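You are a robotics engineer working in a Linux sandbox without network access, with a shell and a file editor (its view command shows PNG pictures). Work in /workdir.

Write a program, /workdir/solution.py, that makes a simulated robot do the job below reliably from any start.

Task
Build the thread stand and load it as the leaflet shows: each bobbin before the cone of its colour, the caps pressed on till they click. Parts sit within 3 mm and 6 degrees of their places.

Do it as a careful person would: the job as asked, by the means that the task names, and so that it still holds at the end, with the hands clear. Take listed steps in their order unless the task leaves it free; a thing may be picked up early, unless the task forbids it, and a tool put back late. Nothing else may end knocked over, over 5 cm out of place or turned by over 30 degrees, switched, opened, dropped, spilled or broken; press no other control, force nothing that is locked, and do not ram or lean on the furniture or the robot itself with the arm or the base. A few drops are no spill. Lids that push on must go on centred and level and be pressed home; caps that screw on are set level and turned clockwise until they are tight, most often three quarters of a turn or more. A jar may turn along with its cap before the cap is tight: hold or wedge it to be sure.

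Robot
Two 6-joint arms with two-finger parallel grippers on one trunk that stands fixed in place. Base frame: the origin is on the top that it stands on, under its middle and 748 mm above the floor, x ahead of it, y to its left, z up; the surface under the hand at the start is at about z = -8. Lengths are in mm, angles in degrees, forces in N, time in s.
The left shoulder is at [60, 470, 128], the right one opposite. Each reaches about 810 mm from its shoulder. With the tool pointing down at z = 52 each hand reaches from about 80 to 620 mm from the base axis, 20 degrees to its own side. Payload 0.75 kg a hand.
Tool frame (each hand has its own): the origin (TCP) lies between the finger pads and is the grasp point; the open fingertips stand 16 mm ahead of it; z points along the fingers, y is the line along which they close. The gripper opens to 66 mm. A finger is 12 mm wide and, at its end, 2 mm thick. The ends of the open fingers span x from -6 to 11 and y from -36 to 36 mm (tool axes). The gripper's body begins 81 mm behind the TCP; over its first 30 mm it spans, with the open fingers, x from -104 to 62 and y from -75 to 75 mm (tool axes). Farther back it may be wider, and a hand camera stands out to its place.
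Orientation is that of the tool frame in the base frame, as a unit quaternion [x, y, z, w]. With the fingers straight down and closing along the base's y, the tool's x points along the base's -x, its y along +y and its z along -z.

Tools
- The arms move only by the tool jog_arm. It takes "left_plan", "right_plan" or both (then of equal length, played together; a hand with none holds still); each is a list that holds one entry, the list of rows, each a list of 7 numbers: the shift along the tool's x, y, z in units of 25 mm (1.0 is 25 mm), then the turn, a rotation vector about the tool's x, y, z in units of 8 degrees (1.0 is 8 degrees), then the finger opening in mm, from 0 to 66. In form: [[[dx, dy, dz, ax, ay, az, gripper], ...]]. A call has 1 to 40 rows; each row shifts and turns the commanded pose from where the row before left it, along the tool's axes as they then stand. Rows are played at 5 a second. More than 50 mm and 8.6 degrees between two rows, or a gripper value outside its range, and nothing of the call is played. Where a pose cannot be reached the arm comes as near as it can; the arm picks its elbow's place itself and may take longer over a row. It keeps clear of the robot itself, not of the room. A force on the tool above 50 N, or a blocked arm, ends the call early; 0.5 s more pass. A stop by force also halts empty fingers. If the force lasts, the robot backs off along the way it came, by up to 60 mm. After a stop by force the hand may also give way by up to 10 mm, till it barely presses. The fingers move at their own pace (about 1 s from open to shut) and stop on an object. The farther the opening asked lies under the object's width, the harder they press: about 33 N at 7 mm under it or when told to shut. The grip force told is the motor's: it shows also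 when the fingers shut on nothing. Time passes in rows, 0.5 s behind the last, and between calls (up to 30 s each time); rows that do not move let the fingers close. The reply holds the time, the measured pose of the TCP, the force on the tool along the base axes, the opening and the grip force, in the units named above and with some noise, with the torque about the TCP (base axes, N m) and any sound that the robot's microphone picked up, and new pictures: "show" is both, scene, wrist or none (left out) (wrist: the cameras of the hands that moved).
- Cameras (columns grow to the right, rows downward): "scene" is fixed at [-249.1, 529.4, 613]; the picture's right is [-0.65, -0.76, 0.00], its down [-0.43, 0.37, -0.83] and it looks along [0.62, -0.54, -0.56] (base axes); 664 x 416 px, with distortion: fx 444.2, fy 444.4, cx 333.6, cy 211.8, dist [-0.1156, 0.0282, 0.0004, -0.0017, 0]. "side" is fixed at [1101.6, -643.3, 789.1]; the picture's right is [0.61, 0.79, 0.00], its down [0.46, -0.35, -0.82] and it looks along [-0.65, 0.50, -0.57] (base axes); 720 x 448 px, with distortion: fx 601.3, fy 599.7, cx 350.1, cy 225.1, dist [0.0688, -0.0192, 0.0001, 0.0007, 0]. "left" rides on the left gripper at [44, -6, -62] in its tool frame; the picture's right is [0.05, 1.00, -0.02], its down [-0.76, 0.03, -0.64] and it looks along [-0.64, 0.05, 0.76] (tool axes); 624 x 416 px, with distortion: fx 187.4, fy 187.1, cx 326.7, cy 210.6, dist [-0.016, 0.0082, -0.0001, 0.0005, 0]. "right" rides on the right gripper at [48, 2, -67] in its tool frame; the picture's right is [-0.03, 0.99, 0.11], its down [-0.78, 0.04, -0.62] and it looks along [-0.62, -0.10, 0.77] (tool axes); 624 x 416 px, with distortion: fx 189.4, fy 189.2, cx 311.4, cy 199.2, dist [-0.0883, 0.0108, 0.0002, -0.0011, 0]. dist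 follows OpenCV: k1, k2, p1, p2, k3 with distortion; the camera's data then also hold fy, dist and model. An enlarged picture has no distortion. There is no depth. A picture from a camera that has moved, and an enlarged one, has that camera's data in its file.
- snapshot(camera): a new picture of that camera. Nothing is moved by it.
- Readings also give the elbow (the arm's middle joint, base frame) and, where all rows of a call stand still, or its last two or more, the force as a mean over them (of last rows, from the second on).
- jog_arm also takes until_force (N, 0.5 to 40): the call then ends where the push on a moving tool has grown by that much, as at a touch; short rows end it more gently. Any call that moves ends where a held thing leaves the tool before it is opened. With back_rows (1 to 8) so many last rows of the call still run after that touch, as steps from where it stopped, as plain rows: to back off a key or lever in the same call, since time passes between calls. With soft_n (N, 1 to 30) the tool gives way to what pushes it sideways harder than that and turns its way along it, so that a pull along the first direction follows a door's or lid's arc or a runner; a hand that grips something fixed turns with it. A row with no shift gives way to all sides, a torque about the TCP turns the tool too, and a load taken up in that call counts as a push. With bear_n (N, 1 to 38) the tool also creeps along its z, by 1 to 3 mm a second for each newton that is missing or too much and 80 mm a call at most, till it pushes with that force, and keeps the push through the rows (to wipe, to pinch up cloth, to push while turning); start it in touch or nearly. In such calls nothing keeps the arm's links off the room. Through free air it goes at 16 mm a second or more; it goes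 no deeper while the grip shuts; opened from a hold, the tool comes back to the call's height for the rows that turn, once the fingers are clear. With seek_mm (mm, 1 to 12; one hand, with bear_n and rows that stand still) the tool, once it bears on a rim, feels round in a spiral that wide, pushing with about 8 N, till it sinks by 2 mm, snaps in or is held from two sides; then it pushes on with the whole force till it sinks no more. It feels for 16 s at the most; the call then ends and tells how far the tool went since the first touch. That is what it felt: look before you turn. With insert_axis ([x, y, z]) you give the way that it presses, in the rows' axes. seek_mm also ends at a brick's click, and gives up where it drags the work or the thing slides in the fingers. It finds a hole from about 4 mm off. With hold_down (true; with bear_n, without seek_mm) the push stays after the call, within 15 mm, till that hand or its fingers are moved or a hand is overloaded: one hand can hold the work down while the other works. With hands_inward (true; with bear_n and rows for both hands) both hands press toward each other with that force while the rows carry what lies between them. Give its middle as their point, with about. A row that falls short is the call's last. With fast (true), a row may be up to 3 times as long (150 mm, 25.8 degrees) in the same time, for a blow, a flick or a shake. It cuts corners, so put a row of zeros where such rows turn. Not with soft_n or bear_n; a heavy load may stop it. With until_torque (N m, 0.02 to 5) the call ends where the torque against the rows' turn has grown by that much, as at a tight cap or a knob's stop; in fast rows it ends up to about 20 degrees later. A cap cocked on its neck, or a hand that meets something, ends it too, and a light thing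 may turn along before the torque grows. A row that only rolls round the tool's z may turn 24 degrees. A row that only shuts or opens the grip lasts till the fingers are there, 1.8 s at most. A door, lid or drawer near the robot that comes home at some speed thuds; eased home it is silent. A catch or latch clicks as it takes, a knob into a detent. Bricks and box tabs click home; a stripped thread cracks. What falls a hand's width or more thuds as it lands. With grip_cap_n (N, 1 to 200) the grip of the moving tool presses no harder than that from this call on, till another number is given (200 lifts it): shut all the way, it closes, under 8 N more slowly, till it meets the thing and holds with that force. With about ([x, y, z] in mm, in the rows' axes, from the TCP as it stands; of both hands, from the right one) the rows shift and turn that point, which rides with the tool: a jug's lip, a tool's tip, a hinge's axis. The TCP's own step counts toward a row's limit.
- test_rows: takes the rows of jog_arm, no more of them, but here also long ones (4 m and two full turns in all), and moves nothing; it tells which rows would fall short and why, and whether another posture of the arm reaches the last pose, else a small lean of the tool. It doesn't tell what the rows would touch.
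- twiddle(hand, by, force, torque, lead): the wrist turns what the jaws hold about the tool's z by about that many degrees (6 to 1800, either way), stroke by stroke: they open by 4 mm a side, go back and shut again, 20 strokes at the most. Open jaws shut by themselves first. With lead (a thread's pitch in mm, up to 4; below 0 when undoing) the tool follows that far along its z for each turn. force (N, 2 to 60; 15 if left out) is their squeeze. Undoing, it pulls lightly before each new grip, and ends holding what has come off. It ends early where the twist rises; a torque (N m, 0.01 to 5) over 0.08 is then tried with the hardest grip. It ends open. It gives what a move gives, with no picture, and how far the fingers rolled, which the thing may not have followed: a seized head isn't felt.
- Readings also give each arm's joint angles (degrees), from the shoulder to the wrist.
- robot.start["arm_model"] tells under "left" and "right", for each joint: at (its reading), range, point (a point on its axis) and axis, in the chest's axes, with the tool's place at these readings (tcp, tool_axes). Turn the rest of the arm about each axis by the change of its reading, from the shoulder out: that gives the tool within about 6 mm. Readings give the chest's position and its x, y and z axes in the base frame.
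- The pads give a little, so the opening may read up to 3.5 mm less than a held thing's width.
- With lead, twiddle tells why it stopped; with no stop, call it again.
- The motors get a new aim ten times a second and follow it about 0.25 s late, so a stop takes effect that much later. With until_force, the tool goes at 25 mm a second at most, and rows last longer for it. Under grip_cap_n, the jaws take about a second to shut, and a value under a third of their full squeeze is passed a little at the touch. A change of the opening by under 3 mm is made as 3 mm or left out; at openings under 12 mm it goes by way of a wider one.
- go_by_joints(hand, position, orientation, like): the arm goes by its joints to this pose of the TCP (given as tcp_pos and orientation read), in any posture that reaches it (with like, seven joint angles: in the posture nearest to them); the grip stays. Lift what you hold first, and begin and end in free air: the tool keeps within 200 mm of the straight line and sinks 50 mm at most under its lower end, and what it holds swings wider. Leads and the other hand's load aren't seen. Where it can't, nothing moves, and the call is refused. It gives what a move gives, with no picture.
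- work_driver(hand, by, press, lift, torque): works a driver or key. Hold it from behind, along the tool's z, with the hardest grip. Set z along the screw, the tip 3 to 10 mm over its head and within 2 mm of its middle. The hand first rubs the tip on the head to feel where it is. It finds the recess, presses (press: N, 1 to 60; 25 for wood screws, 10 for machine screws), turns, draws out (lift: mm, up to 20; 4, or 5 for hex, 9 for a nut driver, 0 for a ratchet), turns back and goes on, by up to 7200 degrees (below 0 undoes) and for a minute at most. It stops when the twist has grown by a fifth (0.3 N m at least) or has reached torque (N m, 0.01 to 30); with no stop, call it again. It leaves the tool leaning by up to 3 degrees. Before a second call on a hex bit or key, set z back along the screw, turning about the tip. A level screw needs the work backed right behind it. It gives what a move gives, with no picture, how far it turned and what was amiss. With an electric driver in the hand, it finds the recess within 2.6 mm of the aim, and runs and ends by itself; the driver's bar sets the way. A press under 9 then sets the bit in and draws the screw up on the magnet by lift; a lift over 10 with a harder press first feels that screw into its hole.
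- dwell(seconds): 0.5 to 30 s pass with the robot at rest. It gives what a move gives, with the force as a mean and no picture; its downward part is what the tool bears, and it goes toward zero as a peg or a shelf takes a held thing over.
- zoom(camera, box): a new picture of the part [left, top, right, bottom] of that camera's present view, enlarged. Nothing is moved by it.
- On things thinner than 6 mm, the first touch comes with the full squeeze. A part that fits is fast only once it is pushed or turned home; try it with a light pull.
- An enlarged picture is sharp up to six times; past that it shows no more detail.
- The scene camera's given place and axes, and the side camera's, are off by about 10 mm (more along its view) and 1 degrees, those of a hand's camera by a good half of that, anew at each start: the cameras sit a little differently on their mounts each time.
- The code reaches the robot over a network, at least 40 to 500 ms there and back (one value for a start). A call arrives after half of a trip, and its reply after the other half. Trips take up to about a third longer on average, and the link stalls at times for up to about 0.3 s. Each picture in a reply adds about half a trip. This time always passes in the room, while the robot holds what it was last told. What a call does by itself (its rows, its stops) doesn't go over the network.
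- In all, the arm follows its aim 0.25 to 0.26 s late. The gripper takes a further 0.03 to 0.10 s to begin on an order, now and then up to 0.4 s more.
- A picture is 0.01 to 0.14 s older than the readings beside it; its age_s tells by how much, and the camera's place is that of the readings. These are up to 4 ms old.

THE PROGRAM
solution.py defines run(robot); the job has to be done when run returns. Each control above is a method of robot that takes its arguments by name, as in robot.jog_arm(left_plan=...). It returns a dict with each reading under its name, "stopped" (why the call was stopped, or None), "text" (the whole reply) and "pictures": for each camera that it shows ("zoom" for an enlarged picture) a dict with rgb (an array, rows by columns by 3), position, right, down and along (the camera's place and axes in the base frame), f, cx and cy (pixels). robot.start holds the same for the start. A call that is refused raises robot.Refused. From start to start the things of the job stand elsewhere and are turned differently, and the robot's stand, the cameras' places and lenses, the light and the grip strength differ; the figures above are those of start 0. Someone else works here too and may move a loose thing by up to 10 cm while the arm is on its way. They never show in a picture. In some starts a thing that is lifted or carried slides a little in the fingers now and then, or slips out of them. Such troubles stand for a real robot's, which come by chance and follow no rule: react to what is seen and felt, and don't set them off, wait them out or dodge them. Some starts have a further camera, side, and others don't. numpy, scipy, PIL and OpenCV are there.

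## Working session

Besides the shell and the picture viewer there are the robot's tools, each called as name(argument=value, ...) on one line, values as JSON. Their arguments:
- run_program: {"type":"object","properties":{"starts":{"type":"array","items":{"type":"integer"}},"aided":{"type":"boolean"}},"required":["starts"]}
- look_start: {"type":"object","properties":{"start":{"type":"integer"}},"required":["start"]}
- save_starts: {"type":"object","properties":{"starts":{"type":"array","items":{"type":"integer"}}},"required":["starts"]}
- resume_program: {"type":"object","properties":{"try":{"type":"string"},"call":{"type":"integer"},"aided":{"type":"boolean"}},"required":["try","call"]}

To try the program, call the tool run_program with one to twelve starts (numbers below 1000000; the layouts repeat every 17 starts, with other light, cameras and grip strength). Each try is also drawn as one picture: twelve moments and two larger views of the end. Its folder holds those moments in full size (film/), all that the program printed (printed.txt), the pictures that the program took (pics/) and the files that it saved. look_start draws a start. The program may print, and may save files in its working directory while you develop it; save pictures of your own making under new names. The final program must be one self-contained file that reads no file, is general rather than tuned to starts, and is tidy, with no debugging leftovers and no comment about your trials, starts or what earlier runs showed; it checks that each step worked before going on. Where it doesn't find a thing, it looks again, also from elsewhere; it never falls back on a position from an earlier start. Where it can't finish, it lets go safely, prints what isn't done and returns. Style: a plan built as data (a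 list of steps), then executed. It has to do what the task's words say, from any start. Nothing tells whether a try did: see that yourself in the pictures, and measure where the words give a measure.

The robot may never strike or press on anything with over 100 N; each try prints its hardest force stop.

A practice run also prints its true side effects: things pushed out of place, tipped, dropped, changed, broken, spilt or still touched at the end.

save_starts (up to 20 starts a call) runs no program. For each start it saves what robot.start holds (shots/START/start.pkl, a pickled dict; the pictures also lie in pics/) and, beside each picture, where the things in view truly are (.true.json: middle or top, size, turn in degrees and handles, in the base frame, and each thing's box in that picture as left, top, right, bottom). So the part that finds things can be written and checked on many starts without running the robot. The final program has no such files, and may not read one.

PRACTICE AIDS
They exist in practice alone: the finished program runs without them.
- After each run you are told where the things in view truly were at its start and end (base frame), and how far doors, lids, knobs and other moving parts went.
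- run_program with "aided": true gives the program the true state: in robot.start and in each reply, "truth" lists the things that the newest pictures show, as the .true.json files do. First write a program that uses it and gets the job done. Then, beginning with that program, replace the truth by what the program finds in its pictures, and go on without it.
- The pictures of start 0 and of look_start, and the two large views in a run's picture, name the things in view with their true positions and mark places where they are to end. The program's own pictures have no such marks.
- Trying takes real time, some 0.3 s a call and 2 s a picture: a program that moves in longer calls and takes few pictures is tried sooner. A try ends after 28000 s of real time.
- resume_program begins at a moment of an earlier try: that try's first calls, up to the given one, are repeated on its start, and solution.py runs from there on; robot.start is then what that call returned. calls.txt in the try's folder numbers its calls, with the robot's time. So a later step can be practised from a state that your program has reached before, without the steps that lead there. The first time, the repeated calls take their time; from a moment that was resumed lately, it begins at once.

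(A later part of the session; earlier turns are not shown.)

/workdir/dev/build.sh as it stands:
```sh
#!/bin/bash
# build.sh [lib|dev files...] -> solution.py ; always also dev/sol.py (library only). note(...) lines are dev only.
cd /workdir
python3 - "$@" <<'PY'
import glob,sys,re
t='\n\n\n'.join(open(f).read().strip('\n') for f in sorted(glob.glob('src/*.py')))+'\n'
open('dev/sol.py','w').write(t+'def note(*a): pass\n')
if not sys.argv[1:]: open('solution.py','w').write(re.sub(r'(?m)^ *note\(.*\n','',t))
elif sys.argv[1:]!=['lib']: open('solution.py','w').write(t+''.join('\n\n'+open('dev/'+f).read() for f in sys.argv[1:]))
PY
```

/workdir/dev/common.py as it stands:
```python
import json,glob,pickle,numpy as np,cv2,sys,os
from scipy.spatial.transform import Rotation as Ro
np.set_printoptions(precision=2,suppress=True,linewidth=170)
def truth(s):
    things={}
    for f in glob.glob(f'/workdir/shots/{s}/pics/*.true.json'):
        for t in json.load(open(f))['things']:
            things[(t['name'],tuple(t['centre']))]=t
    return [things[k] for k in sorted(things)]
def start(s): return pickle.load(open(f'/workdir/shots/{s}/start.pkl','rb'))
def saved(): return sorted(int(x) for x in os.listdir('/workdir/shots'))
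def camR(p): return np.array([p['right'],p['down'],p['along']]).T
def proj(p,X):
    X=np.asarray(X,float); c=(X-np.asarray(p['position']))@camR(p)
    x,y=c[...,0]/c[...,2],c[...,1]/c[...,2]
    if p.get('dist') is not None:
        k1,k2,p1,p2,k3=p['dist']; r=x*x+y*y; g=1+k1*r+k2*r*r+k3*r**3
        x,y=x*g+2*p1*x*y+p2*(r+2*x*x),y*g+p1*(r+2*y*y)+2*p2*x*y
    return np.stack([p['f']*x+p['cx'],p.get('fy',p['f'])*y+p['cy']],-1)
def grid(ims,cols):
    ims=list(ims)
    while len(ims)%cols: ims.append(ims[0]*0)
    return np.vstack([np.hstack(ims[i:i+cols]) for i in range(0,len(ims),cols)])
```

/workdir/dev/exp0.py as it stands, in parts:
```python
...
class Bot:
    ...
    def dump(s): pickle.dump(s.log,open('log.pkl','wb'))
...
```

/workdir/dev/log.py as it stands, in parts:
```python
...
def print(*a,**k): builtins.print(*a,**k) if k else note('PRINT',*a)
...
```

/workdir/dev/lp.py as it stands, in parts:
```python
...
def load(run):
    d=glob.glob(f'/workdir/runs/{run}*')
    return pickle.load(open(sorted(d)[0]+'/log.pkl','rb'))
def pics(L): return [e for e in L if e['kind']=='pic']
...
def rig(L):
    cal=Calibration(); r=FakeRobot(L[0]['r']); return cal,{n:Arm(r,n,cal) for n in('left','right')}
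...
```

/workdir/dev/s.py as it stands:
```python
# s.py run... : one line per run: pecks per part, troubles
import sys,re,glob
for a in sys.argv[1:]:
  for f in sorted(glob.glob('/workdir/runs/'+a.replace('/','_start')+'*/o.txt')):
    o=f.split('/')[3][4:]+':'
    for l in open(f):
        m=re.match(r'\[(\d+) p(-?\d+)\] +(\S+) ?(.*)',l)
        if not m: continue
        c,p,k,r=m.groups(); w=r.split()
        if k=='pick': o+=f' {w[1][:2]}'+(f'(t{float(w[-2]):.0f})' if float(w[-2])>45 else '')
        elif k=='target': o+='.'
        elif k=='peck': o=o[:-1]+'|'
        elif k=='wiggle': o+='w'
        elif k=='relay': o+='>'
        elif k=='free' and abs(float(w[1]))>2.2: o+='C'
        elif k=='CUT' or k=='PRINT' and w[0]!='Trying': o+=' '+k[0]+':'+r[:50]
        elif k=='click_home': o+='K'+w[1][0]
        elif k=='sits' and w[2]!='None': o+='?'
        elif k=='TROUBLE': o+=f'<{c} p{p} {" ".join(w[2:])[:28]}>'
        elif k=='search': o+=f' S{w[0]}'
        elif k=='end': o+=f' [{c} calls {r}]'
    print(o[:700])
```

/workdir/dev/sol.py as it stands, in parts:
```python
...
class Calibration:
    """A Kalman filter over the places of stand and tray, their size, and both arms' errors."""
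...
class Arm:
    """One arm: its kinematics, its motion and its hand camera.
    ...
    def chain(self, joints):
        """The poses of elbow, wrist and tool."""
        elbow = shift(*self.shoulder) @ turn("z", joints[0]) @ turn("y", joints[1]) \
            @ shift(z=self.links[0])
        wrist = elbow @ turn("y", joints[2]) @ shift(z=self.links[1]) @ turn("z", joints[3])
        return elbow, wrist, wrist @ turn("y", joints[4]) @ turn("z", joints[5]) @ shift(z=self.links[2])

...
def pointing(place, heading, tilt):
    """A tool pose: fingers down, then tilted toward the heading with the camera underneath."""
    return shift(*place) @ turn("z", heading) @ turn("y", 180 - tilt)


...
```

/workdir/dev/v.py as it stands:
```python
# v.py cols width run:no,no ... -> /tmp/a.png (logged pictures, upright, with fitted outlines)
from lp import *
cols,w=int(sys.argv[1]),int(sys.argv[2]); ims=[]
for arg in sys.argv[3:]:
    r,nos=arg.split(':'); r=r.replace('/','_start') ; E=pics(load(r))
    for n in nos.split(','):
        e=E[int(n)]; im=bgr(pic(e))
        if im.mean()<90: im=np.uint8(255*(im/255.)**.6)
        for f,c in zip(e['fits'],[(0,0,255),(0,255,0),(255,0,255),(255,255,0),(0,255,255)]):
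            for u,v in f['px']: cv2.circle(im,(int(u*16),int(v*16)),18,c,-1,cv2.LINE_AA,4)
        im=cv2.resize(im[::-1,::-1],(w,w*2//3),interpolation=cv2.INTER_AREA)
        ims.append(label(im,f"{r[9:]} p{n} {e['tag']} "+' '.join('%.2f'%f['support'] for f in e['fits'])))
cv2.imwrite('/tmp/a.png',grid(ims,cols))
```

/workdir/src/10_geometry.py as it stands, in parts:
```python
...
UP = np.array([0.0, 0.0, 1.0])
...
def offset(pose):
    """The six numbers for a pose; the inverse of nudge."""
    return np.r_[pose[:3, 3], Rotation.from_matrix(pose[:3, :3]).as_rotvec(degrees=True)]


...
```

```bash
cd /workdir; python3 dev/s.py 025; grep -n -E "pick|TROUBLE|PRINT|search|found|gone|refuted|maybe|closer|relay|leaning" runs/025_start181/o.txt | cut -c1-170 | head -150
```

```text
start177: bo|w bo|w bo| bo|w pi| pi| pi| pi(t95)> pi(t65)| co| co| co| co| ca|wKT ca|KT ca<553 p107 it is not where it was seen> S3 ca|wKT ca|KT ma| ba| P:The stand is built and loaded. [714 calls cpu 161 t 1359 mem 347]
start179: bo| bo| bo|w bo|w pi| pi| pi| pi| co| co| co| co| ca|wKT ca|KT ca|KT ca|KT ma| ba|ww| P:The stand is built and loaded. [750 calls cpu 60 t 1223 mem 321]
start180: bo|w bo| bo|w bo| pi| pi| pi| pi| co| co| co| co| ca|ww|KT ca|KT ca|KT ca|KT ma| ba<718 p121 it is not where it was seen> S3 ba| P:The stand is built and loaded. [757 calls cpu 60 t 1311 mem 316]
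start181: bo<79 p31 the fingers missed it> S3 bo<93 p35 the fingers missed it> S3 bo|ww|ww||||||<285 p62 it does not go onto its seat> S3 bo<320 p70 the fingers missed it> S3 bo<334 p74 the fingers missed it> S3 bo<348 p78 the fingers missed it> S3 bo| bo<418 p90 the fingers missed it> S3 bo<432 p94 the fingers missed it> S3 bo<446 p98 the fingers missed it> S3 bo||||||ww||ww<731 p126 it does not go onto its seat> S3 bo|ww<800 p134 stopped in row 12 (right han> S3 bo| bo| bo|w pi| pi| pi| pi(t95)> pi(t65)| co| co| co<1146 p192 stopped in row 11 (right han> S3 co| co| ca|KT ca|wKT ca|KT ca<1376 p226 it is not where it was seen> S3 C: [1384 calls cpu 224 t 2870 mem 369]
start184: bo| bo| bo| bo| pi| pi| pi| pi(t65)| co| co| co| co| ca|KT ca| ca| ca|ww| ma| ba| P:The stand is built and loaded. [693 calls cpu 153 t 1293 mem 349]
start185: bo| bo| bo| bo| pi| pi| pi| pi| co> co| co| co| co| ca|KT ca|KT ca|KT ca|KT ma| ba| P:The stand is built and loaded. [742 calls cpu 59 t 1210 mem 318]
start186: bo|w bo| bo|w bo| pi| pi| pi|w pi(t95)> pi(t65)|w co| co| co| co| ca|wKT ca|wKT ca|KT ca|wKT ma| ba| P:The stand is built and loaded. [735 calls cpu 150 t 1366 mem 345]
start190: bo|w bo| bo| bo|w pi| pi|w pi| pi(t95)> pi(t65)| co| co| co| co| ca|KT ca|wKT ca|KT ca|wKT ma| ba| P:The stand is built and loaded. [745 calls cpu 148 t 1264 mem 349]
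5:[47 p20]   maybe bar 0.82
6:[47 p20] found teal bar 0.82 [-123.1 -0.1 -21.5] 1.00
7:[47 p20]   maybe bobbin 0.97
8:[47 p20] found yellow bobbin 0.97 [-60.4 -242.7 -21.5] 1.00
9:[47 p20]   maybe cone 0.95
10:[47 p20] found green cone 0.95 [-19.4 -299.5 -21.5] 1.00
11:[47 p20]   maybe cone 0.95
12:[47 p20] found blue cone 0.95 [4.7 -196.7 -21.5] 1.00
13:[47 p20]   maybe cone 0.94
14:[47 p20] found red cone 0.94 [96.3 -331.6 -21.5] 1.00
15:[47 p20]   maybe cone 0.94
16:[47 p20] found yellow cone 0.94 [58.4 -198.1 -21.5] 1.00
17:[47 p20]   maybe bobbin 0.91
18:[47 p20] found red bobbin 0.91 [-67.8 -299.1 -21.6] 1.00
19:[47 p20]   maybe pin 0.90
20:[47 p20] found grey pin 0.90 [12.8 210.1 -19.4] 1.00
21:[47 p20]   maybe bobbin 0.88
22:[47 p20] found blue bobbin 0.88 [37.4 -249.5 -21.6] 1.00
23:[47 p20]   maybe pin 0.88
24:[47 p20] found grey pin 0.88 [76.4 210.6 -19.3] 1.00
25:[47 p20]   maybe bobbin 0.85
26:[47 p20] found green bobbin 0.85 [-118.1 -217.0 -21.5] 1.00
27:[47 p20]   maybe cap 0.85
28:[47 p20] found grey cap 0.85 [-47.6 410.7 -27.3] 1.00
29:[47 p20]   maybe pin 0.80
30:[47 p20] found grey pin 0.80 [88.7 361.9 -21.3] 1.00
31:[47 p20]   maybe mast 0.71
32:[50 p21]    closer mast 0.76
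33:[52 p22]    leaning 0.73 0.73 2.13
34:[52 p22]    closer mast 0.73
35:[52 p22] found steel mast 0.73 [45.6 334.3 -20.3] 1.00
36:[52 p22]   maybe cap 0.70
37:[54 p23]    leaning 0.72 0.73 0.33
38:[54 p23]    closer cap 0.72
39:[56 p24]    leaning 0.66 0.68 0.76
40:[56 p24]    closer cap 0.66
41:[56 p24] found grey cap 0.66 [-146.5 350.7 -21.9] 1.00
42:[56 p24]   maybe cap 0.67
43:[58 p25]    closer cap 0.77
44:[60 p26]    leaning 0.67 0.67 0.18
45:[60 p26]    closer cap 0.67
46:[60 p26] found grey cap 0.67 [-49.3 239.7 -21.1] 1.00
47:[60 p26]   maybe pin 0.67
48:[62 p27]    closer pin 0.86
49:[62 p27] found grey pin 0.86 [113.6 286.8 -8.0] -0.11
50:[62 p27]   maybe cap 0.57
52:[65 p28]    closer cap 0.25
53:[65 p28] refuted cap 0.25 ['steel', 'grey'] [-172.9 -487.7 -11.4] -0.02
54:[65 p28]   maybe cap 0.53
55:[68 p29]    leaning 0.73 0.76 0.81
56:[68 p29]    closer cap 0.73
57:[70 p30]    closer cap 0.78
58:[70 p30] found grey cap 0.78 [-52.2 330.2 -20.6] 1.00
59:[73 p31] pick red bobbin right 0.25 0.93 [-0.6 -0.1 2.3] tilt 15.00 True
64:[79 p31] TROUBLE red bobbin the fingers missed it
65:[85 p34] search 3 ['red bobbin']
66:[85 p34]   maybe bobbin 0.95
67:[85 p34] found red bobbin 0.95 [-67.9 -299.2 -21.5] 1.00
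68:[85 p34] PRINT Trying again, the red bobbin at station 1: the fingers missed it
69:[87 p35] pick red bobbin right 0.69 0.91 [-0.4 0.9 2.4] tilt 15.00 True
74:[93 p35] TROUBLE red bobbin the fingers missed it
75:[99 p38] search 3 ['red bobbin']
76:[99 p38]   maybe bobbin 0.95
77:[99 p38] found red bobbin 0.95 [-68.4 -299.2 -21.6] 1.00
78:[99 p38] PRINT Trying again, the red bobbin at station 1: the fingers missed it
79:[101 p39] pick red bobbin right 1.22 0.92 [0.1 -0.3 2.1] tilt 15.00 True
133:[285 p62] TROUBLE red bobbin it does not go onto its seat
136:[308 p67] search 3 ['red bobbin']
137:[308 p67] gone yellow bobbin
138:[308 p67]   maybe bobbin 0.95
139:[308 p67] found yellow bobbin 0.95 [-41.4 -181.3 -21.5] 1.00
140:[308 p67]   maybe bobbin 0.93
141:[308 p67] found red bobbin 0.93 [-94.4 -290.5 -21.6] 1.00
142:[308 p67] PRINT Trying again, the red bobbin at station 1: it does not go onto its seat
144:[314 p70] pick yellow bobbin right 0.20 0.93 [-1.5 -0.4 1.8] tilt 15.00 True
149:[320 p70] TROUBLE yellow bobbin the fingers missed it
150:[326 p73] search 3 ['yellow bobbin']
151:[326 p73]   maybe bobbin 0.90
152:[326 p73] found yellow bobbin 0.90 [-42.6 -182.4 -21.6] 1.00
153:[326 p73] PRINT Trying again, the yellow bobbin at station 2: the fingers missed it
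154:[328 p74] pick yellow bobbin right 0.49 0.95 [0.8 0.1 2.7] tilt 5.00 False
159:[334 p74] TROUBLE yellow bobbin the fingers missed it
160:[340 p77] search 3 ['yellow bobbin']
161:[340 p77]   maybe bobbin 0.92
162:[340 p77] found yellow bobbin 0.92 [-43.1 -186.2 -21.5] 1.00
163:[340 p77] PRINT Trying again, the yellow bobbin at station 2: the fingers missed it
164:[342 p78] pick yellow bobbin right 0.96 0.92 [0.2 0.1 1.9] tilt 15.00 True
169:[348 p78] TROUBLE yellow bobbin the fingers missed it
170:[354 p81] search 3 ['yellow bobbin']
171:[354 p81]   maybe bobbin 0.91
172:[354 p81] found yellow bobbin 0.91 [-41.5 -169.6 -21.5] 1.00
173:[354 p81] PRINT Trying again, the yellow bobbin at station 2: the fingers missed it
175:[360 p84] pick green bobbin right 0.00 0.93 [0.0 -0.6 2.0] tilt 5.00 True
190:[412 p90] pick blue bobbin right 0.46 0.93 [0.6 0.2 3.1] tilt 15.00 False
195:[418 p90] TROUBLE blue bobbin the fingers missed it
196:[424 p93] search 3 ['blue bobbin']
197:[424 p93] gone yellow cone
198:[424 p93]   maybe bobbin 0.96
199:[424 p93] found blue bobbin 0.96 [37.3 -250.3 -21.5] 1.00
200:[424 p93]   maybe cone 0.94
201:[424 p93] found yellow cone 0.94 [59.7 -176.8 -21.5] 1.00
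202:[424 p93] PRINT Trying again, the blue bobbin at station 4: the fingers missed it
203:[426 p94] pick blue bobbin right 0.47 0.89 [0.3 1.4 2.5] tilt 5.00 False
208:[432 p94] TROUBLE blue bobbin the fingers missed it
209:[438 p97] search 3 ['blue bobbin']
210:[438 p97] gone blue cone
211:[438 p97]   maybe cone 0.95
212:[438 p97] found blue cone 0.95 [-15.3 -188.9 -21.4] 1.00
213:[438 p97]   maybe bobbin 0.92
214:[438 p97] found blue bobbin 0.92 [42.3 -234.4 -21.6] 1.00
215:[438 p97] PRINT Trying again, the blue bobbin at station 4: the fingers missed it
216:[440 p98] pick blue bobbin right 0.19 0.90 [0.4 0.2 2.6] tilt 5.00 True
221:[446 p98] TROUBLE blue bobbin the fingers missed it
222:[452 p101] search 3 ['blue bobbin']
223:[452 p101] gone yellow bobbin
224:[452 p101] gone blue cone
225:[452 p101]   maybe bobbin 0.94
226:[452 p101] found blue bobbin 0.94 [37.6 -229.7 -21.5] 1.00
227:[452 p101]   maybe cone 0.91
228:[452 p101] found blue cone 0.91 [-34.6 -168.8 -21.5] 1.00
229:[452 p101]   maybe bobbin 0.87
230:[452 p101] found yellow bobbin 0.87 [-60.9 -159.4 -21.6] 1.00
231:[452 p101] PRINT Trying again, the blue bobbin at station 4: the fingers missed it
234:[458 p104] pick red bobbin right 0.44 0.95 [0.6 -0.4 2.3] tilt 15.00 True
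286:[731 p126] TROUBLE red bobbin it does not go onto its seat
289:[751 p131] search 3 ['red bobbin']
290:[751 p131]   maybe bobbin 0.91
291:[751 p131] found red bobbin 0.91 [-102.5 -236.4 -21.5] 1.00
292:[751 p131] PRINT Trying again, the red bobbin at station 1: it does not go onto its seat
293:[753 p132] pick red bobbin right 0.17 0.94 [-0.3 -0.1 2.2] tilt 15.00 True
304:[800 p134] TROUBLE red bobbin stopped in row 12 (right hand): the held thing left the tool
305:[809 p137] search 3 ['red bobbin']
306:[809 p137]   maybe bobbin 0.85
307:[809 p137] found red bobbin 0.85 [-82.6 113.5 -21.5] 1.00
308:[809 p137] PRINT Trying again, the red bobbin at station 1: stopped in row 12 (right hand): the held thing left the tool
309:[811 p138] pick red bobbin left 0.17 0.93 [0.0 0.0 1.2] tilt 5.00 True
326:[846 p146] pick yellow bobbin right 8.63 0.94 [-0.3 0.5 2.5] tilt 25.00 True
341:[891 p152] pick blue bobbin right 1.02 0.94 [0.8 -0.4 2.6] tilt 5.00 True
356:[928 p158] pick grey pin left 0.22 0.87 [0.3 -0.5 1.9] tilt 25.00 True
370:[960 p163] pick grey pin left 0.02 0.91 [0.6 -0.2 1.2] tilt 15.00 True
384:[987 p168]    leaning 0.49 0.91 9.81
385:[987 p168] pick grey pin left 0.02 0.91 [1.0 1.2 7.6] tilt 5.00 True
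399:[1017 p173] pick grey pin left 0.66 0.78 [-0.6 -0.1 0.2] tilt 95.00 True
403:[1022 p173]   relay [0.0 -1.0 -0.1 -98.0 242.8 -4.0]
405:[1036 p175] pick grey pin left 3.10 0.81 [0.6 -0.5 -0.5] tilt 65.00 True
419:[1067 p180] pick red cone right 0.28 0.90 [1.8 0.1 2.6] tilt 25.00 True
433:[1106 p186] pick yellow cone right 0.01 0.91 [4.6 7.4 2.1] tilt 15.00 True
447:[1140 p192] pick green cone right 0.00 0.94 [0.5 0.2 2.6] tilt 15.00 True
452:[1146 p192] TROUBLE green cone stopped in row 11 (right hand): the held thing left the tool
453:[1154 p195] search 3 ['green cone']
```

View /workdir/runs/025_start181/film.png

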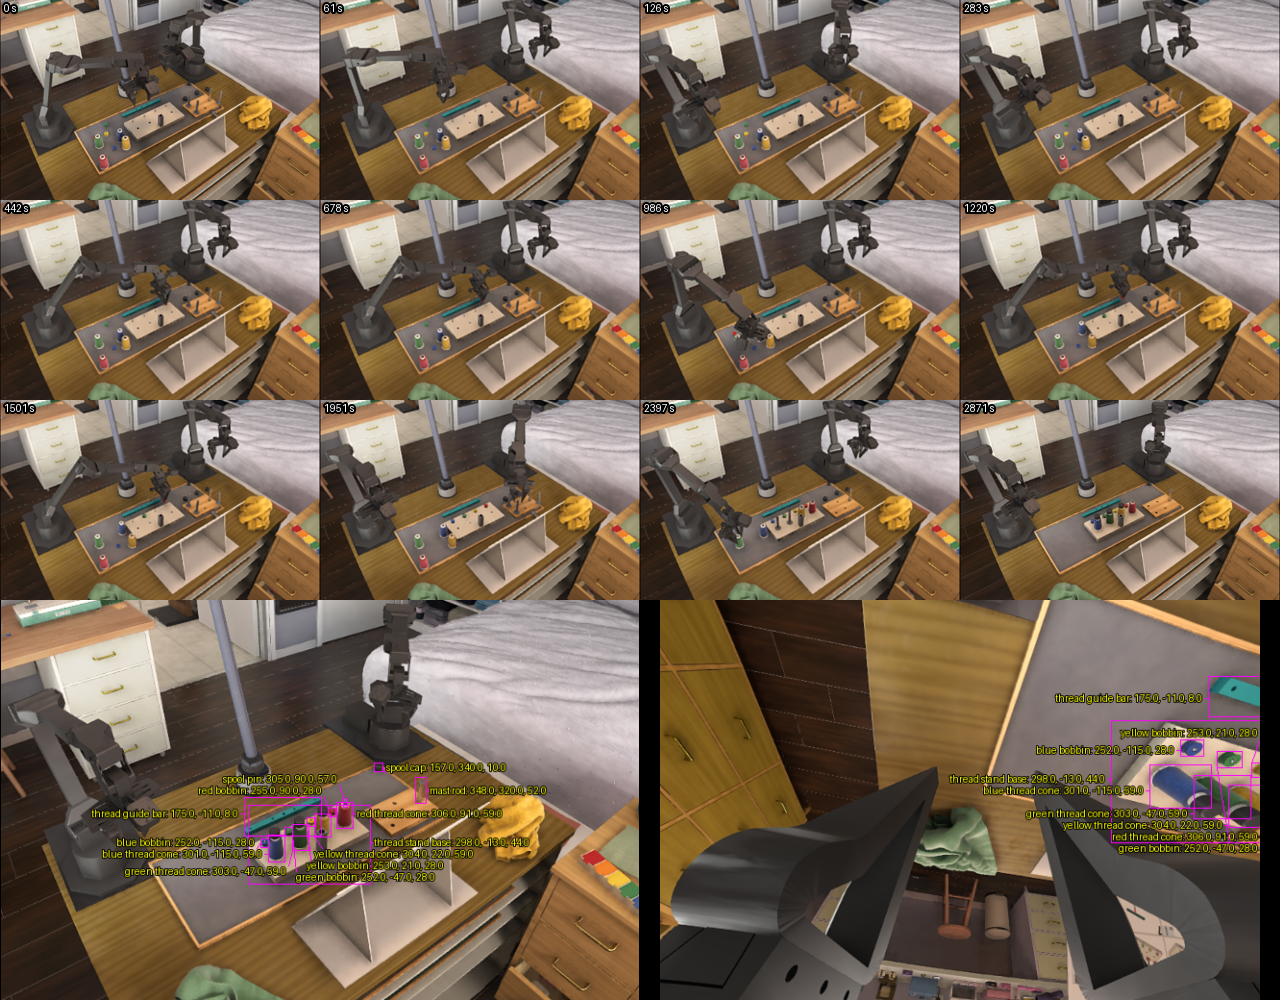

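```bash
cd /workdir && sed -n '1,4p;59,135p' runs/025_start181/o.txt | cut -c1-170; cd dev; python3 - <<'EOF'
from lp import *
np.set_printoptions(precision=1,suppress=True,linewidth=170)
for d in sorted(glob.glob('/workdir/runs/02[345]_*')):
    L=load(d.split('/')[-1]); E=pics(L); e=E[20]; st=e['state']; sd=np.sqrt(np.diag(e['cov']))
    print(d[-12:], 'L',st[8+12:8+18],sd[8+12:8+15],'R',st[28+12:28+18],sd[28+12:28+15], [round(L[0]['r']['pictures'][n]['f']) for n in('left','right')])
EOF
python3 v.py 3 520 025/181:6,7,8,31,40,41
```

```text
[14 p5] calibrated left 6 [279.3 -22.2 21.8 -2.3] [-0.3 0.7 0.4 -3.6 1.1 -2.4]
[27 p11] calibrated right 6 [295.9 -12.9 22.0 -0.4] [0.9 0.8 0.1 -1.2 -1.4 3.5]
[29 p12] leaflet 0.99 0.98 170 [11.6 29.9 1.3 0.0 1.1 2.0]
[29 p12] leaflet ['red', 'yellow', 'green', 'blue']
[73 p31] pick red bobbin right 0.25 0.93 [-0.6 -0.1 2.3] tilt 15.00 True
[74 p31]       off [-10.5 18.2 15.2]
[75 p31]       off [-8.9 16.0 14.2]
[76 p31]   at [-2.9 15.8 -11.1]
[77 p31]   width 0.00 20.02
[79 p31] TROUBLE red bobbin the fingers missed it
[85 p34] search 3 ['red bobbin']
[85 p34]   maybe bobbin 0.95
[85 p34] found red bobbin 0.95 [-67.9 -299.2 -21.5] 1.00
[85 p34] PRINT Trying again, the red bobbin at station 1: the fingers missed it
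[87 p35] pick red bobbin right 0.69 0.91 [-0.4 0.9 2.4] tilt 15.00 True
[88 p35]       off [-7.1 12.6 10.9]
[89 p35]       off [-3.4 10.4 11.6]
[90 p35]   at [4.8 5.4 -11.1]
[91 p35]   width 0.00 20.02
[93 p35] TROUBLE red bobbin the fingers missed it
[99 p38] search 3 ['red bobbin']
[99 p38]   maybe bobbin 0.95
[99 p38] found red bobbin 0.95 [-68.4 -299.2 -21.6] 1.00
[99 p38] PRINT Trying again, the red bobbin at station 1: the fingers missed it
[101 p39] pick red bobbin right 1.22 0.92 [0.1 -0.3 2.1] tilt 15.00 True
[102 p39]       off [-7.2 5.4 6.2]
[103 p39]       off [-4.2 3.7 5.6]
[104 p39]   at [-0.0 3.1 -4.1]
[109 p41]   load 0.82 105 [0.7 0.8 -3.5 2.6 1.0 0.1]
[109 p41]   target 0.95 0 [-0.1 0.3 -0.3] stand True [-0.2 -0.7 -0.2]
[140 p41]     poise 29 5.42 [6.5 -0.0] [-1.2 -6.4 0.1] 1.80
[144 p41]   peck [-6.0 1.7 0.0] 3.80 14.05
[145 p41]   wiggle [-6.4 1.8 -0.3] 3.90 15.00
[147 p41]   wiggle [-5.0 0.9 0.1] 4.80 15.94
[151 p43]   load 0.80 104 [0.2 0.0 -0.1 0.3 -0.1 -0.0]
[151 p43]   target 0.94 0 [-0.5 0.1 -0.3] stand True [0.4 -0.1 -0.1]
[182 p43]     poise 29 4.76 [10.9 -3.1] [-0.3 -4.6 0.4] 1.70
[187 p43]   peck [-10.8 3.8 -1.0] 3.60 12.75
[189 p43]   wiggle [-10.7 3.8 -1.5] 6.90 13.94
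[190 p43]   wiggle [-12.5 0.0 -9.4] -1.00 14.72
[193 p44]   load 0.79 104 [-0.0 -0.2 -0.1 -0.3 -0.0 -0.1]
[193 p44]   miss [-12.3 0.1 4.3] 15.65
[197 p46]   load 0.81 105 [0.1 0.0 0.0 -0.4 0.6 0.1]
[197 p46]   target 0.77 0 [-0.1 0.1 -0.2] stand True [-0.4 0.2 0.1]
[207 p46]     poise 9 0.74 [43.1 -9.1] [-1.0 -3.3 0.0] 2.30
[209 p46]   peck [-43.2 6.5 -8.7] -3.10 4.36
[212 p47]   load 0.81 105 [-0.2 -0.2 -0.0 -0.3 -0.4 -0.1]
[212 p47]   miss [-40.1 4.9 -1.8] 5.29
[216 p49]   load 0.78 105 [-0.0 -0.4 -1.2 -1.3 0.4 -0.0]
[216 p49]   target 0.86 0 [-0.4 0.1 -0.3] stand True [0.5 -0.2 -0.1]
[218 p49]     poise 1 0.37 [52.3 -12.1] [-0.6 -3.1 1.4] 1.50
[220 p49]   peck [-52.3 10.6 -7.3] -0.20 2.35
[224 p50]   load 0.78 105 [0.5 0.7 -0.0 -0.3 -0.3 0.5]
[224 p50]   miss [-48.6 8.5 -3.6] 3.55
[228 p52]   load 0.82 105 [-0.4 -0.3 -0.4 0.1 0.0 -0.3]
[228 p52]   target 0.94 0 [-0.0 0.0 -0.3] stand True [-1.0 0.0 0.0]
[233 p52]     poise 4 0.69 [47.5 -8.8] [-0.1 0.7 1.8] 1.70
[236 p52]   peck [-48.4 7.9 -7.5] -1.70 2.80
[240 p53]   load 0.80 105 [-0.0 0.1 0.2 -0.1 0.2 0.1]
[240 p53]   miss [-46.2 5.8 -1.0] 4.22
[244 p55]   load 0.78 105 [-0.1 -0.1 -0.2 0.3 0.0 -0.1]
[244 p55]   target 0.91 0 [-0.6 0.1 -0.3] stand True [0.8 -0.2 -0.0]
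[246 p55]     poise 1 0.78 [53.4 -12.7] [0.0 0.7 2.0] 2.50
[247 p55]   peck [-53.2 11.3 -6.1] -0.60 2.12
[251 p56]   load 0.81 104 [-0.3 -0.4 0.2 -0.6 0.0 -0.1]
[251 p56]   miss [-48.6 7.6 -1.0] 3.54
[255 p58]   load 0.78 105 [0.4 0.5 0.2 0.5 -0.0 0.2]
[255 p58]   target 0.83 0 [-0.0 0.1 -0.1] stand True [-0.7 0.1 0.1]
[258 p58]     poise 2 0.55 [52.6 -10.0] [-1.2 -2.9 0.1] 1.20
[260 p58]   peck [-51.0 9.6 -7.0] 0.60 2.62
[263 p59]   load 0.80 104 [0.0 -0.3 -0.3 -0.4 0.0 -0.1]
[263 p59]   miss [-48.6 7.9 -3.7] 3.84
[267 p61]   load 0.78 105 [0.0 0.2 0.4 0.5 0.0 0.0]
[267 p61]   target 0.91 0 [-0.4 0.3 -0.2] stand True [0.7 -0.1 -0.0]
[278 p61]     poise 10 -0.97 [38.7 -8.6] [-0.3 -2.0 0.7] 2.00
[280 p61]   peck [-39.1 7.8 -7.4] -1.90 4.61
[284 p62]   load 0.79 105 [-0.1 0.1 -0.4 -0.3 0.1 0.1]
[284 p62]   miss [-36.0 4.6 -2.3] 6.27
[285 p62] TROUBLE red bobbin it does not go onto its seat
[288 p63]   load 0.81 104 [-0.3 -0.2 0.1 -0.2 0.2 -0.1]
[300 p64]   free [0.0 0.0 3.0] 0.62
023_start153 L [-2.1  6.4 -9.4 -0.2  0.4  0.1] [0.2 0.1 0.1] R [-6.5  4.8 10.1 -0.4 -0.5  0.4] [0.1 0.1 0.1] [182, 187]
023_start155 L [-2.5  4.8  1.9  0.3  0.4  0.2] [0.1 0.1 0.1] R [-1.8  3.1  0.9  0.  -0.3  0.6] [0.2 0.1 0.1] [186, 183]
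023_start156 L [-2.3  4.9  4.  -0.4  0.  -0.1] [0.1 0.1 0.1] R [-1.1 -2.8 -3.4  0.2  0.  -0.1] [0.2 0.1 0.1] [178, 188]
023_start158 L [-2.9 -0.6 -2.6  0.2 -0.2 -0.2] [0.2 0.1 0.1] R [-0.3  0.6 -5.5  0.2  0.   0.3] [0.2 0.1 0.1] [191, 212]
023_start159 L [-0.1 -3.1 -8.1  0.2  0.1 -0.4] [0.2 0.1 0.1] R [-3.3  0.5 -2.  -0.1 -0.4  0.1] [0.2 0.1 0.1] [174, 218]
023_start161 L [ 4.1 -1.6 -1.   0.3  0.3  0.4] [0.2 0.1 0.1] R [ 1.9 -3.7 -0.9  0.  -0.1 -0.2] [0.2 0.1 0.1] [207, 293]
023_start163 L [ 2.1  0.3 -3.9 -0.   0.1  0.7] [0.2 0.1 0.1] R [-3.1  2.   1.2  0.3  0.1 -0.4] [0.2 0.1 0.1] [197, 184]
023_start164 L [-2.1  4.2 -1.  -0.2 -0.1 -0.8] [0.2 0.1 0.1] R [ 0.7 -0.1 -3.9  0.1  0.3  0.6] [0.2 0.1 0.1] [181, 299]
s/024_start0 L [ 1.5  1.6  0.4 -0.2  0.5  0.4] [0.1 0.1 0.1] R [-2.8  1.1  1.2  0.6  0.  -0.1] [0.2 0.1 0.1] [187, 189]
024_start126 L [ 4.1  0.9  4.4  0.2 -0.1 -0. ] [0.1 0.1 0.1] R [-0.6 10.1  1.8  0.7  0.3 -0.5] [0.1 0.1 0.1] [193, 198]
024_start165 L [-0.5  3.   4.   0.4  0.3  0. ] [0.2 0.1 0.1] R [ 5.8  0.1 11.1 -0.7  0.4  0.2] [0.1 0.1 0.1] [177, 216]
024_start168 L [ 1.5 -4.9  5.1 -0.1  0.   0.4] [0.2 0.1 0.1] R [  2.9  -1.1 -12.6  -0.3   0.4   0.5] [0.2 0.1 0.1] [230, 204]
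024_start171 L [ 8.3 -2.5  1.7  0.1 -0.4 -0.2] [0.1 0.1 0.1] R [-1.6 -5.7  0.7 -0.  -0.2 -0.2] [0.2 0.1 0.1] [204, 248]
024_start174 L [ 4.   2.2  3.  -0.   0.5 -0.3] [0.2 0.1 0.1] R [  3.6 -10.6  -8.7   0.    0.3  -0.5] [0.2 0.1 0.1] [199, 175]
024_start177 L [-3.6 -3.5  4.9  0.2  0.2  0.1] [0.2 0.1 0.1] R [ -2.4   2.7 -10.9   0.    0.2  -0.4] [0.2 0.1 0.1] [171, 181]
024_start183 L [-3.3  2.9  5.9  0.5  0.3  0.2] [0.1 0.1 0.1] R [ -0.3  -1.9 -11.7  -0.    0.5   0.3] [0.2 0.1 0.1] [237, 175]
025_start177 L [-3.6 -3.5  4.9  0.2  0.2  0.1] [0.2 0.1 0.1] R [ -2.4   2.7 -10.9  -0.    0.2  -0.4] [0.2 0.1 0.1] [171, 181]
025_start179 L [  9.4   6.1 -22.5   0.5   0.5  -0.5] [0.2 0.1 0.1] R [ 7.7  2.5 -3.6  0.3 -0.6  0.3] [0.2 0.1 0.1] [289, 253]
025_start180 L [-4.9 -0.6 -6.  -0.   0.1 -0.3] [0.2 0.1 0.1] R [-2.6 -3.5 -2.1 -0.1 -0.2  0.6] [0.2 0.1 0.1] [193, 184]
025_start181 L [ 6.7 -0.5  4.8  0.6 -0.3  0.4] [0.1 0.1 0.1] R [-7.5 -0.1 -6.  -0.   0.  -0.3] [0.2 0.1 0.1] [189, 199]
025_start184 L [ 3.6  6.5  2.2  0.2  0.1 -0.8] [0.2 0.1 0.1] R [  4.5  -6.  -10.9   0.6  -0.1   0.3] [0.2 0.1 0.1] [186, 189]
025_start185 L [ 6.6  6.4 -8.9 -0.3  0.2  0.2] [0.2 0.1 0.1] R [-3.9 -0.6  5.5  0.4  1.  -0. ] [0.1 0.1 0.1] [190, 192]
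025_start186 L [ 1.7  1.2  7.6  0.6 -0.3  0.2] [0.1 0.1 0.1] R [ -3.4   0.1 -14.3   0.3   0.4  -0. ] [0.2 0.2 0.1] [177, 229]
025_start190 L [-2.4  1.7 -8.9 -0.2  0.4 -0.2] [0.2 0.1 0.1] R [ 4.4 -3.2 -5.   0.5  0.6 -0.3] [0.2 0.1 0.1] [213, 197]
```

View /tmp/a.png

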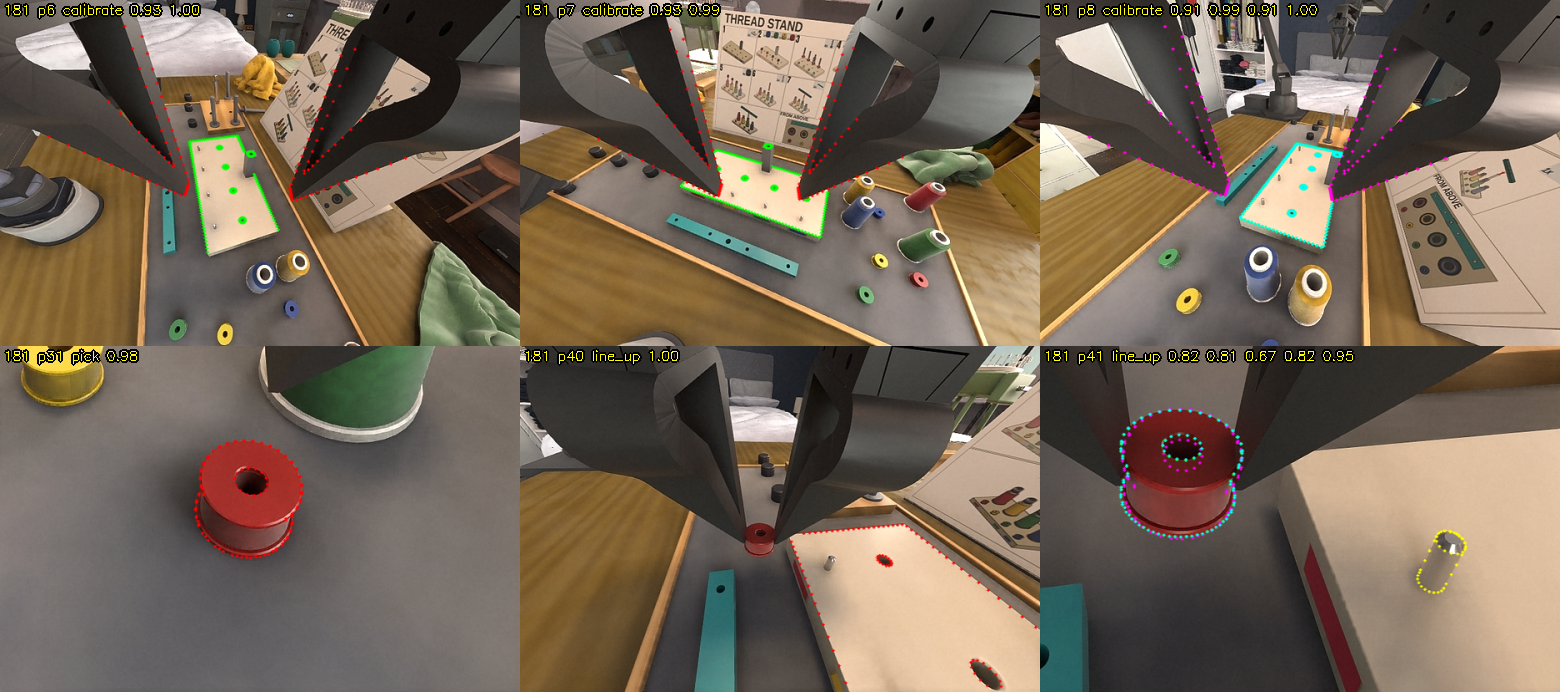

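```bash
cd /workdir/dev; grep -n '!!' ../runs/025_start181/o.txt | cut -c1-330 | head; python3 - <<'EOF'
from lp import *
np.set_printoptions(precision=1,suppress=True,linewidth=200)
L=load('025_start181'); cal,A=rig(L); a=A['right']; print(a.limits.T)
for e in L:
    if e['kind']=='move' and e['hand']=='right' and e['call']<80:
        print(e['call'],e['rows'],e['tags'][-4:-2],e['aim'],e['aim']-e['joints'],offset(inv(a.chain(e['aim'])[2])@a.chain(e['joints'])[2]),e['force'])
EOF
sed -n 60,68p ../runs/025_start181/calls.txt | cut -c1-300
```

```text
51:[64 p27]    !! ["right hand out of reach, approached as far as the arm can: row 21 (row 21: the arm would meet the robot's body; short by 7.0 mm and 3.0 degrees)"]
303:[800 p134]    !! ['stopped in row 12 (right hand): the held thing left the tool; the commanded pose is now the measured one']
451:[1146 p192]    !! ['heard: thud', 'stopped in row 11 (right hand): the held thing left the tool; the commanded pose is now the measured one']
504:[1271 p213]    !! ['heard: snap']
527:[1322 p219]    !! ['heard: snap']
549:[1371 p225]    !! ['heard: snap']
[[-169.   -86.7   12.  -169.     8.  -169. ]
 [ 169.    75.3  160.7  169.   120.   169. ]]
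16 19 ['calibrate', 'travel'] [ 54.6  11.   76.5   0.2  90.5 -18.5] [ 0.  -1.5  0.1  0.1 -0.2 -0.2] [-1.9 -1.3  9.  -0.4  1.5  0.2] [2.3 4.4 2.3]
18 19 ['calibrate', 'travel'] [76.3 19.  70.7 -2.7 86.9 54.4] [ 0.2  0.  -1.2 -0.3  0.1  0.3] [ 2.4 -3.6  6.2  0.7  0.8 -0.2] [-0.2 -4.3 -1.5]
20 34 ['calibrate', 'travel'] [ 37.5   9.9  91.7  16.8  73.9 -78.6] [ 0.2 -1.5 -0.1 -0.1 -0.3  0.3] [ 3.3 -0.2  9.3 -1.7  0.4  0.3] [3.6 2.4 1. ]
22 24 ['calibrate', 'travel'] [64.9 14.8 93.2 -1.3 50.6  4. ] [ 0.1 -0.2 -0.1 -0.2 -0.4  0.5] [ 2.7 -0.4  2.  -0.1  0.7 -0.3] [-0.1 -0.6  0.9]
24 19 ['calibrate', 'travel'] [ 60.8 -29.4 131.3   0.   43.2  -0.5] [ 0.3 -0.8  0.1 -0.7 -0.5  0.9] [ 2.5  0.3  2.8 -0.3  1.2 -0.2] [0.4 2.  0.7]
26 35 ['calibrate', 'travel'] [ 55.2  18.8  74.9  -8.4  88.2 -81.1] [-0.  -0.2 -0.9 -0.3  0.1 -0.1] [-1.8  2.8  5.9 -1.  -0.2 -0.1] [-2.3 -3.2 -1.4]
28 23 ['aim_at', 'travel'] [47.7 20.2 79.  -6.  68.2 27.3] [-0.2 -0.3 -0.1 -0.  -0.4  0.1] [ 2.6  0.6  2.6  0.3  0.7 -0.3] [0.6 0.5 1.6]
30 24 ['park', 'travel'] [ 12.7 -16.7 104.2   1.2  92.9  -1.7] [-0.3 -0.8  0.2  0.3  0.  -0.1] [-2.1 -0.2  2.   0.3  0.6 -0.2] [3.5 1.1 0.6]
40 16 ['aim_at', 'travel'] [ 48.  -26.6 116.6   1.7  90.1  20.8] [ 0.2 -0.7  0.1  0.1 -0.4  0.2] [ 0.  -1.   1.4  0.5  0.9 -0.1] [1.5 1.9 2.3]
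42 10 ['aim_at', 'travel'] [ 33.  -11.6 105.9   1.2  85.4  19.6] [ 0.1 -0.2 -0.4 -0.1 -1.   0.4] [ 4.4 -1.6  3.2  0.4  1.6 -0.3] [-2.2 -1.1 -1.8]
44 10 ['aim_at', 'travel'] [24.6  3.4 91.9  1.1 84.2 19. ] [-0.  -0.1 -0.8 -0.  -0.3  0.4] [ 4.2 -1.3  4.7  0.4  1.2 -0.4] [-3.  -1.7 -1.3]
46 12 ['aim_at', 'travel'] [18.1 24.9 65.   1.4 90.3 18.4] [-0.2 -0.5 -0.4  0.2 -0.3  0.1] [ 1.9 -0.   5.8  0.6  1.1 -0.2] [-3.5 -1.5 -2.1]
48 19 ['park', 'travel'] [ 12.2 -16.5 104.3   1.6  92.7  -2.2] [-0.1 -1.1  0.6  0.2 -0.1 -0.1] [-3.8 -0.3  1.1  0.1  0.6  0. ] [2.7 1.6 0.8]
64 25 ['aim_at', 'travel'] [  6.6 -55.8 137.4   1.6  99.4  74.6] [-0.1 -5.3  4.4  0.1  0.9 10.6] [ -4.5  16.9 -18.2   0.   -0.1 -10.7] [1.3 1.3 0.7]
66 25 ['park', 'travel'] [ 12.5 -15.8 103.6   1.6  92.3  -2.3] [-7.1 -2.9  4.9 -0.1 -2.8  2.7] [-10.1  28.6 -13.5  -0.1   1.1  -9.9] [-2.9 -0.8 -1.4]
72 28 ['pick', 'travel'] [ 48.2 -12.  139.9  -7.8  39.3  28.5] [-4.2  0.9  3.3 -2.8 -4.3  8.3] [ -2.6  23.3 -16.   -2.3   0.8 -10.1] [2.1 1.8 0.2]
74 11 ['close_in', 'glide'] [ 47.3  -8.5 141.1  -8.6  34.6  29.2] [-4.7  1.7  3.2 -2.6 -4.6  7.9] [ -3.7  24.3 -17.6  -2.2   0.2  -9.9] [ 0.1 -0.1  2.2]
75 9 ['pick', 'close_in'] [ 47.   -5.6 141.6 -10.9  31.8  29.6] [-4.9  2.6  2.9 -3.  -4.7  8.1] [ -4.8  24.6 -19.3  -2.4  -0.4  -9.8] [ 0.8 -0.4  1.3]
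76 8 ['pick', 'close_in'] [ 46.8  -3.3 141.9 -13.3  29.8  30. ] [-4.7  2.5  3.  -3.5 -4.7  9. ] [ -6.7  24.1 -19.2  -2.3  -0.5 -10.1] [-1.   0.8  2.3]
77 3 ['work_through', 'carry_out'] [ 46.8  -3.3 141.9 -13.3  29.8  30. ] [-4.7  2.5  2.8 -3.3 -4.4  8.8] [ -6.4  23.6 -18.4  -2.2  -0.6 -10. ] [0.2 0.2 0.8]
78 3 ['work_through', 'carry_out'] [ 46.8  -3.3 141.9 -13.3  29.8  30. ] [-4.7  2.5  2.9 -3.3 -4.6  8.7] [ -6.1  23.4 -18.4  -2.1  -0.4 -10. ] [-1.  -0.4  0. ]
79 11 ['pick', 'glide'] [ 47.5 -13.2 140.3  -7.   41.1  28.9] [-4.5  0.9  2.6 -1.9 -3.9  8. ] [  1.   20.6 -13.7  -1.8   0.8 -10.7] [ 0.8  1.1 -2.9]
60 211.7 s zoom
61 248.6 s jog_arm
62 249.0 s zoom
63 254.0 s jog_arm
64 259.1 s jog_arm
65 259.6 s zoom
66 266.0 s jog_arm
67 269.9 s jog_arm
68 270.3 s zoom
```

```bash
cd /workdir; grep -l "short by" runs/*/o.txt; grep -h '!!' runs/0[12]*/o.txt | sed 's/.*!! //; s/[0-9.]\+/N/g; s/left\|right/H/g' | sort | uniq -c | sort -rn | cut -c1-260; cd dev; python3 - <<'EOF'
from lp import *
from collections import defaultdict
np.set_printoptions(precision=1,suppress=True,linewidth=200)
D=defaultdict(list)
for d in sorted(glob.glob('/workdir/runs/02[2345]_*')):
    if d.endswith('181'): continue
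    L=load(d.split('/')[-1])
    for e in L:
        if e['kind']=='move' and e['tags'][-2]=='follow': D[e['tags'][-3]].append(e['aim']-e['joints'])
for k,v in D.items():
    v=np.array(v); print(k,len(v)); print(np.percentile(v,[0,0.1,1,99,99.9,100],axis=0))
EOF
cat > /workdir/dev/body.py <<'EOF'
import pickle
def run(robot):
    cal=Calibration(); arm=Arm(robot,'left',cal); out=[]
    def test(poses):
        ps=[arm.aim,*poses]
        rows=[[*(offset(inv(a)@b)/[25,25,25,8,8,8]).round(8).tolist(),66.0] for a,b in zip(ps,ps[1:])]
        try: t=robot.test_rows(left_plan=[rows])['text']
        except robot.Refused as e: t='REFUSED '+str(e)
        out.append((poses,t))
        if len(out)%60==1: print(t[:500])
    for b in(-55,0):
      for z in(5,50,100,150,200):
        for h in(-150,-90,-45,0,45,90):
          for tilt in(-20,0,25):
            d=np.array([np.cos(np.radians(b)),np.sin(np.radians(b)),0])
            test([pointing(arm.shoulder*[1,1,0]+r*d+z*UP,b+h,tilt) for r in [350,*range(260,10,-10)]])
    for z in(5,80,160):
      for h in(-150,-90,-45,0,45,90):
        for tilt in(0,25):
          test([pointing((x,40,z),-75+h,tilt) for x in range(260,0,-10)])
          test([pointing((260,260,z),-75+h,tilt)]+[pointing((40,y,z),-75+h,tilt) for y in range(220,0,-10)])
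    pickle.dump(out,open('body.pkl','wb'))
EOF
cd /workdir; dev/build.sh body.py
```

```text
runs/013_start110/o.txt
runs/025_start181/o.txt
    159 ['heard: snap']
     32 ['the H tool went since the first touch: [-N, N, -N]']
     21 ['the H tool went since the first touch: [-N, N, -N]', 'stopped in row N (H hand): it sank and bears again, or is held from two sides; the commanded pose is now the measured one']
     18 ['the H tool went since the first touch: [-N, -N, -N]']
     16 ['the H tool went since the first touch: [-N, -N, -N]', 'stopped in row N (H hand): it sank and bears again, or is held from two sides; the commanded pose is now the measured one']
     13 ['the H tool went since the first touch: [N, -N, -N]']
     12 ['the H tool went since the first touch: [N, -N, -N]', 'stopped in row N (H hand): it sank and bears again, or is held from two sides; the commanded pose is now the measured one']
      9 ['the H tool went since the first touch: [N, N, -N]']
      8 ['the H tool went since the first touch: [N, N, -N]', 'stopped in row N (H hand): it sank and bears again, or is held from two sides; the commanded pose is now the measured one']
      6 ['the H tool went since the first touch: [-N, -N, N]']
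      4 ['the H tool went since the first touch: [-N, N, N]']
      3 ['the H tool went since the first touch: [N, N, N]']
      2 ['the H tool went since the first touch: [N, -N, N]']
      2 ['heard: thud', 'stopped in row N (H hand): the held thing H the tool; the commanded pose is now the measured one']
      1 ['stopped in row N (H hand): the held thing H the tool; the commanded pose is now the measured one']
      1 ["H hand out of reach, approached as far as the arm can: row N (row N: the arm would meet the robot's body; short by N mm and N degrees)"]
      1 ["H hand out of reach, approached as far as the arm can: row N (row N: the arm can't take that pose from this posture; short by N mm and N degrees)"]
travel 2666
[[-1.4 -3.9 -3.3 -1.  -1.8 -1.7]
 [-1.2 -3.5 -2.9 -0.9 -1.6 -1.4]
 [-0.7 -2.9 -1.9 -0.6 -1.1 -0.9]
 [ 0.7  0.4  1.2  0.6  1.4  0.9]
 [ 1.2  0.7  2.2  1.   1.9  1.6]
 [ 1.7  0.9  3.1  1.1  2.4  2.1]]
glide 2729
[[-0.7 -3.8 -5.2 -1.2 -2.1 -2. ]
 [-0.6 -3.4 -3.1 -1.  -1.7 -1.3]
 [-0.5 -3.1 -2.2 -0.7 -1.2 -1. ]
 [ 0.6  0.3  1.2  0.7  1.5  0.9]
 [ 0.9  0.7  2.3  1.3  2.2  1.4]
 [ 2.4  1.   2.8  1.4  2.7  1.7]]
```

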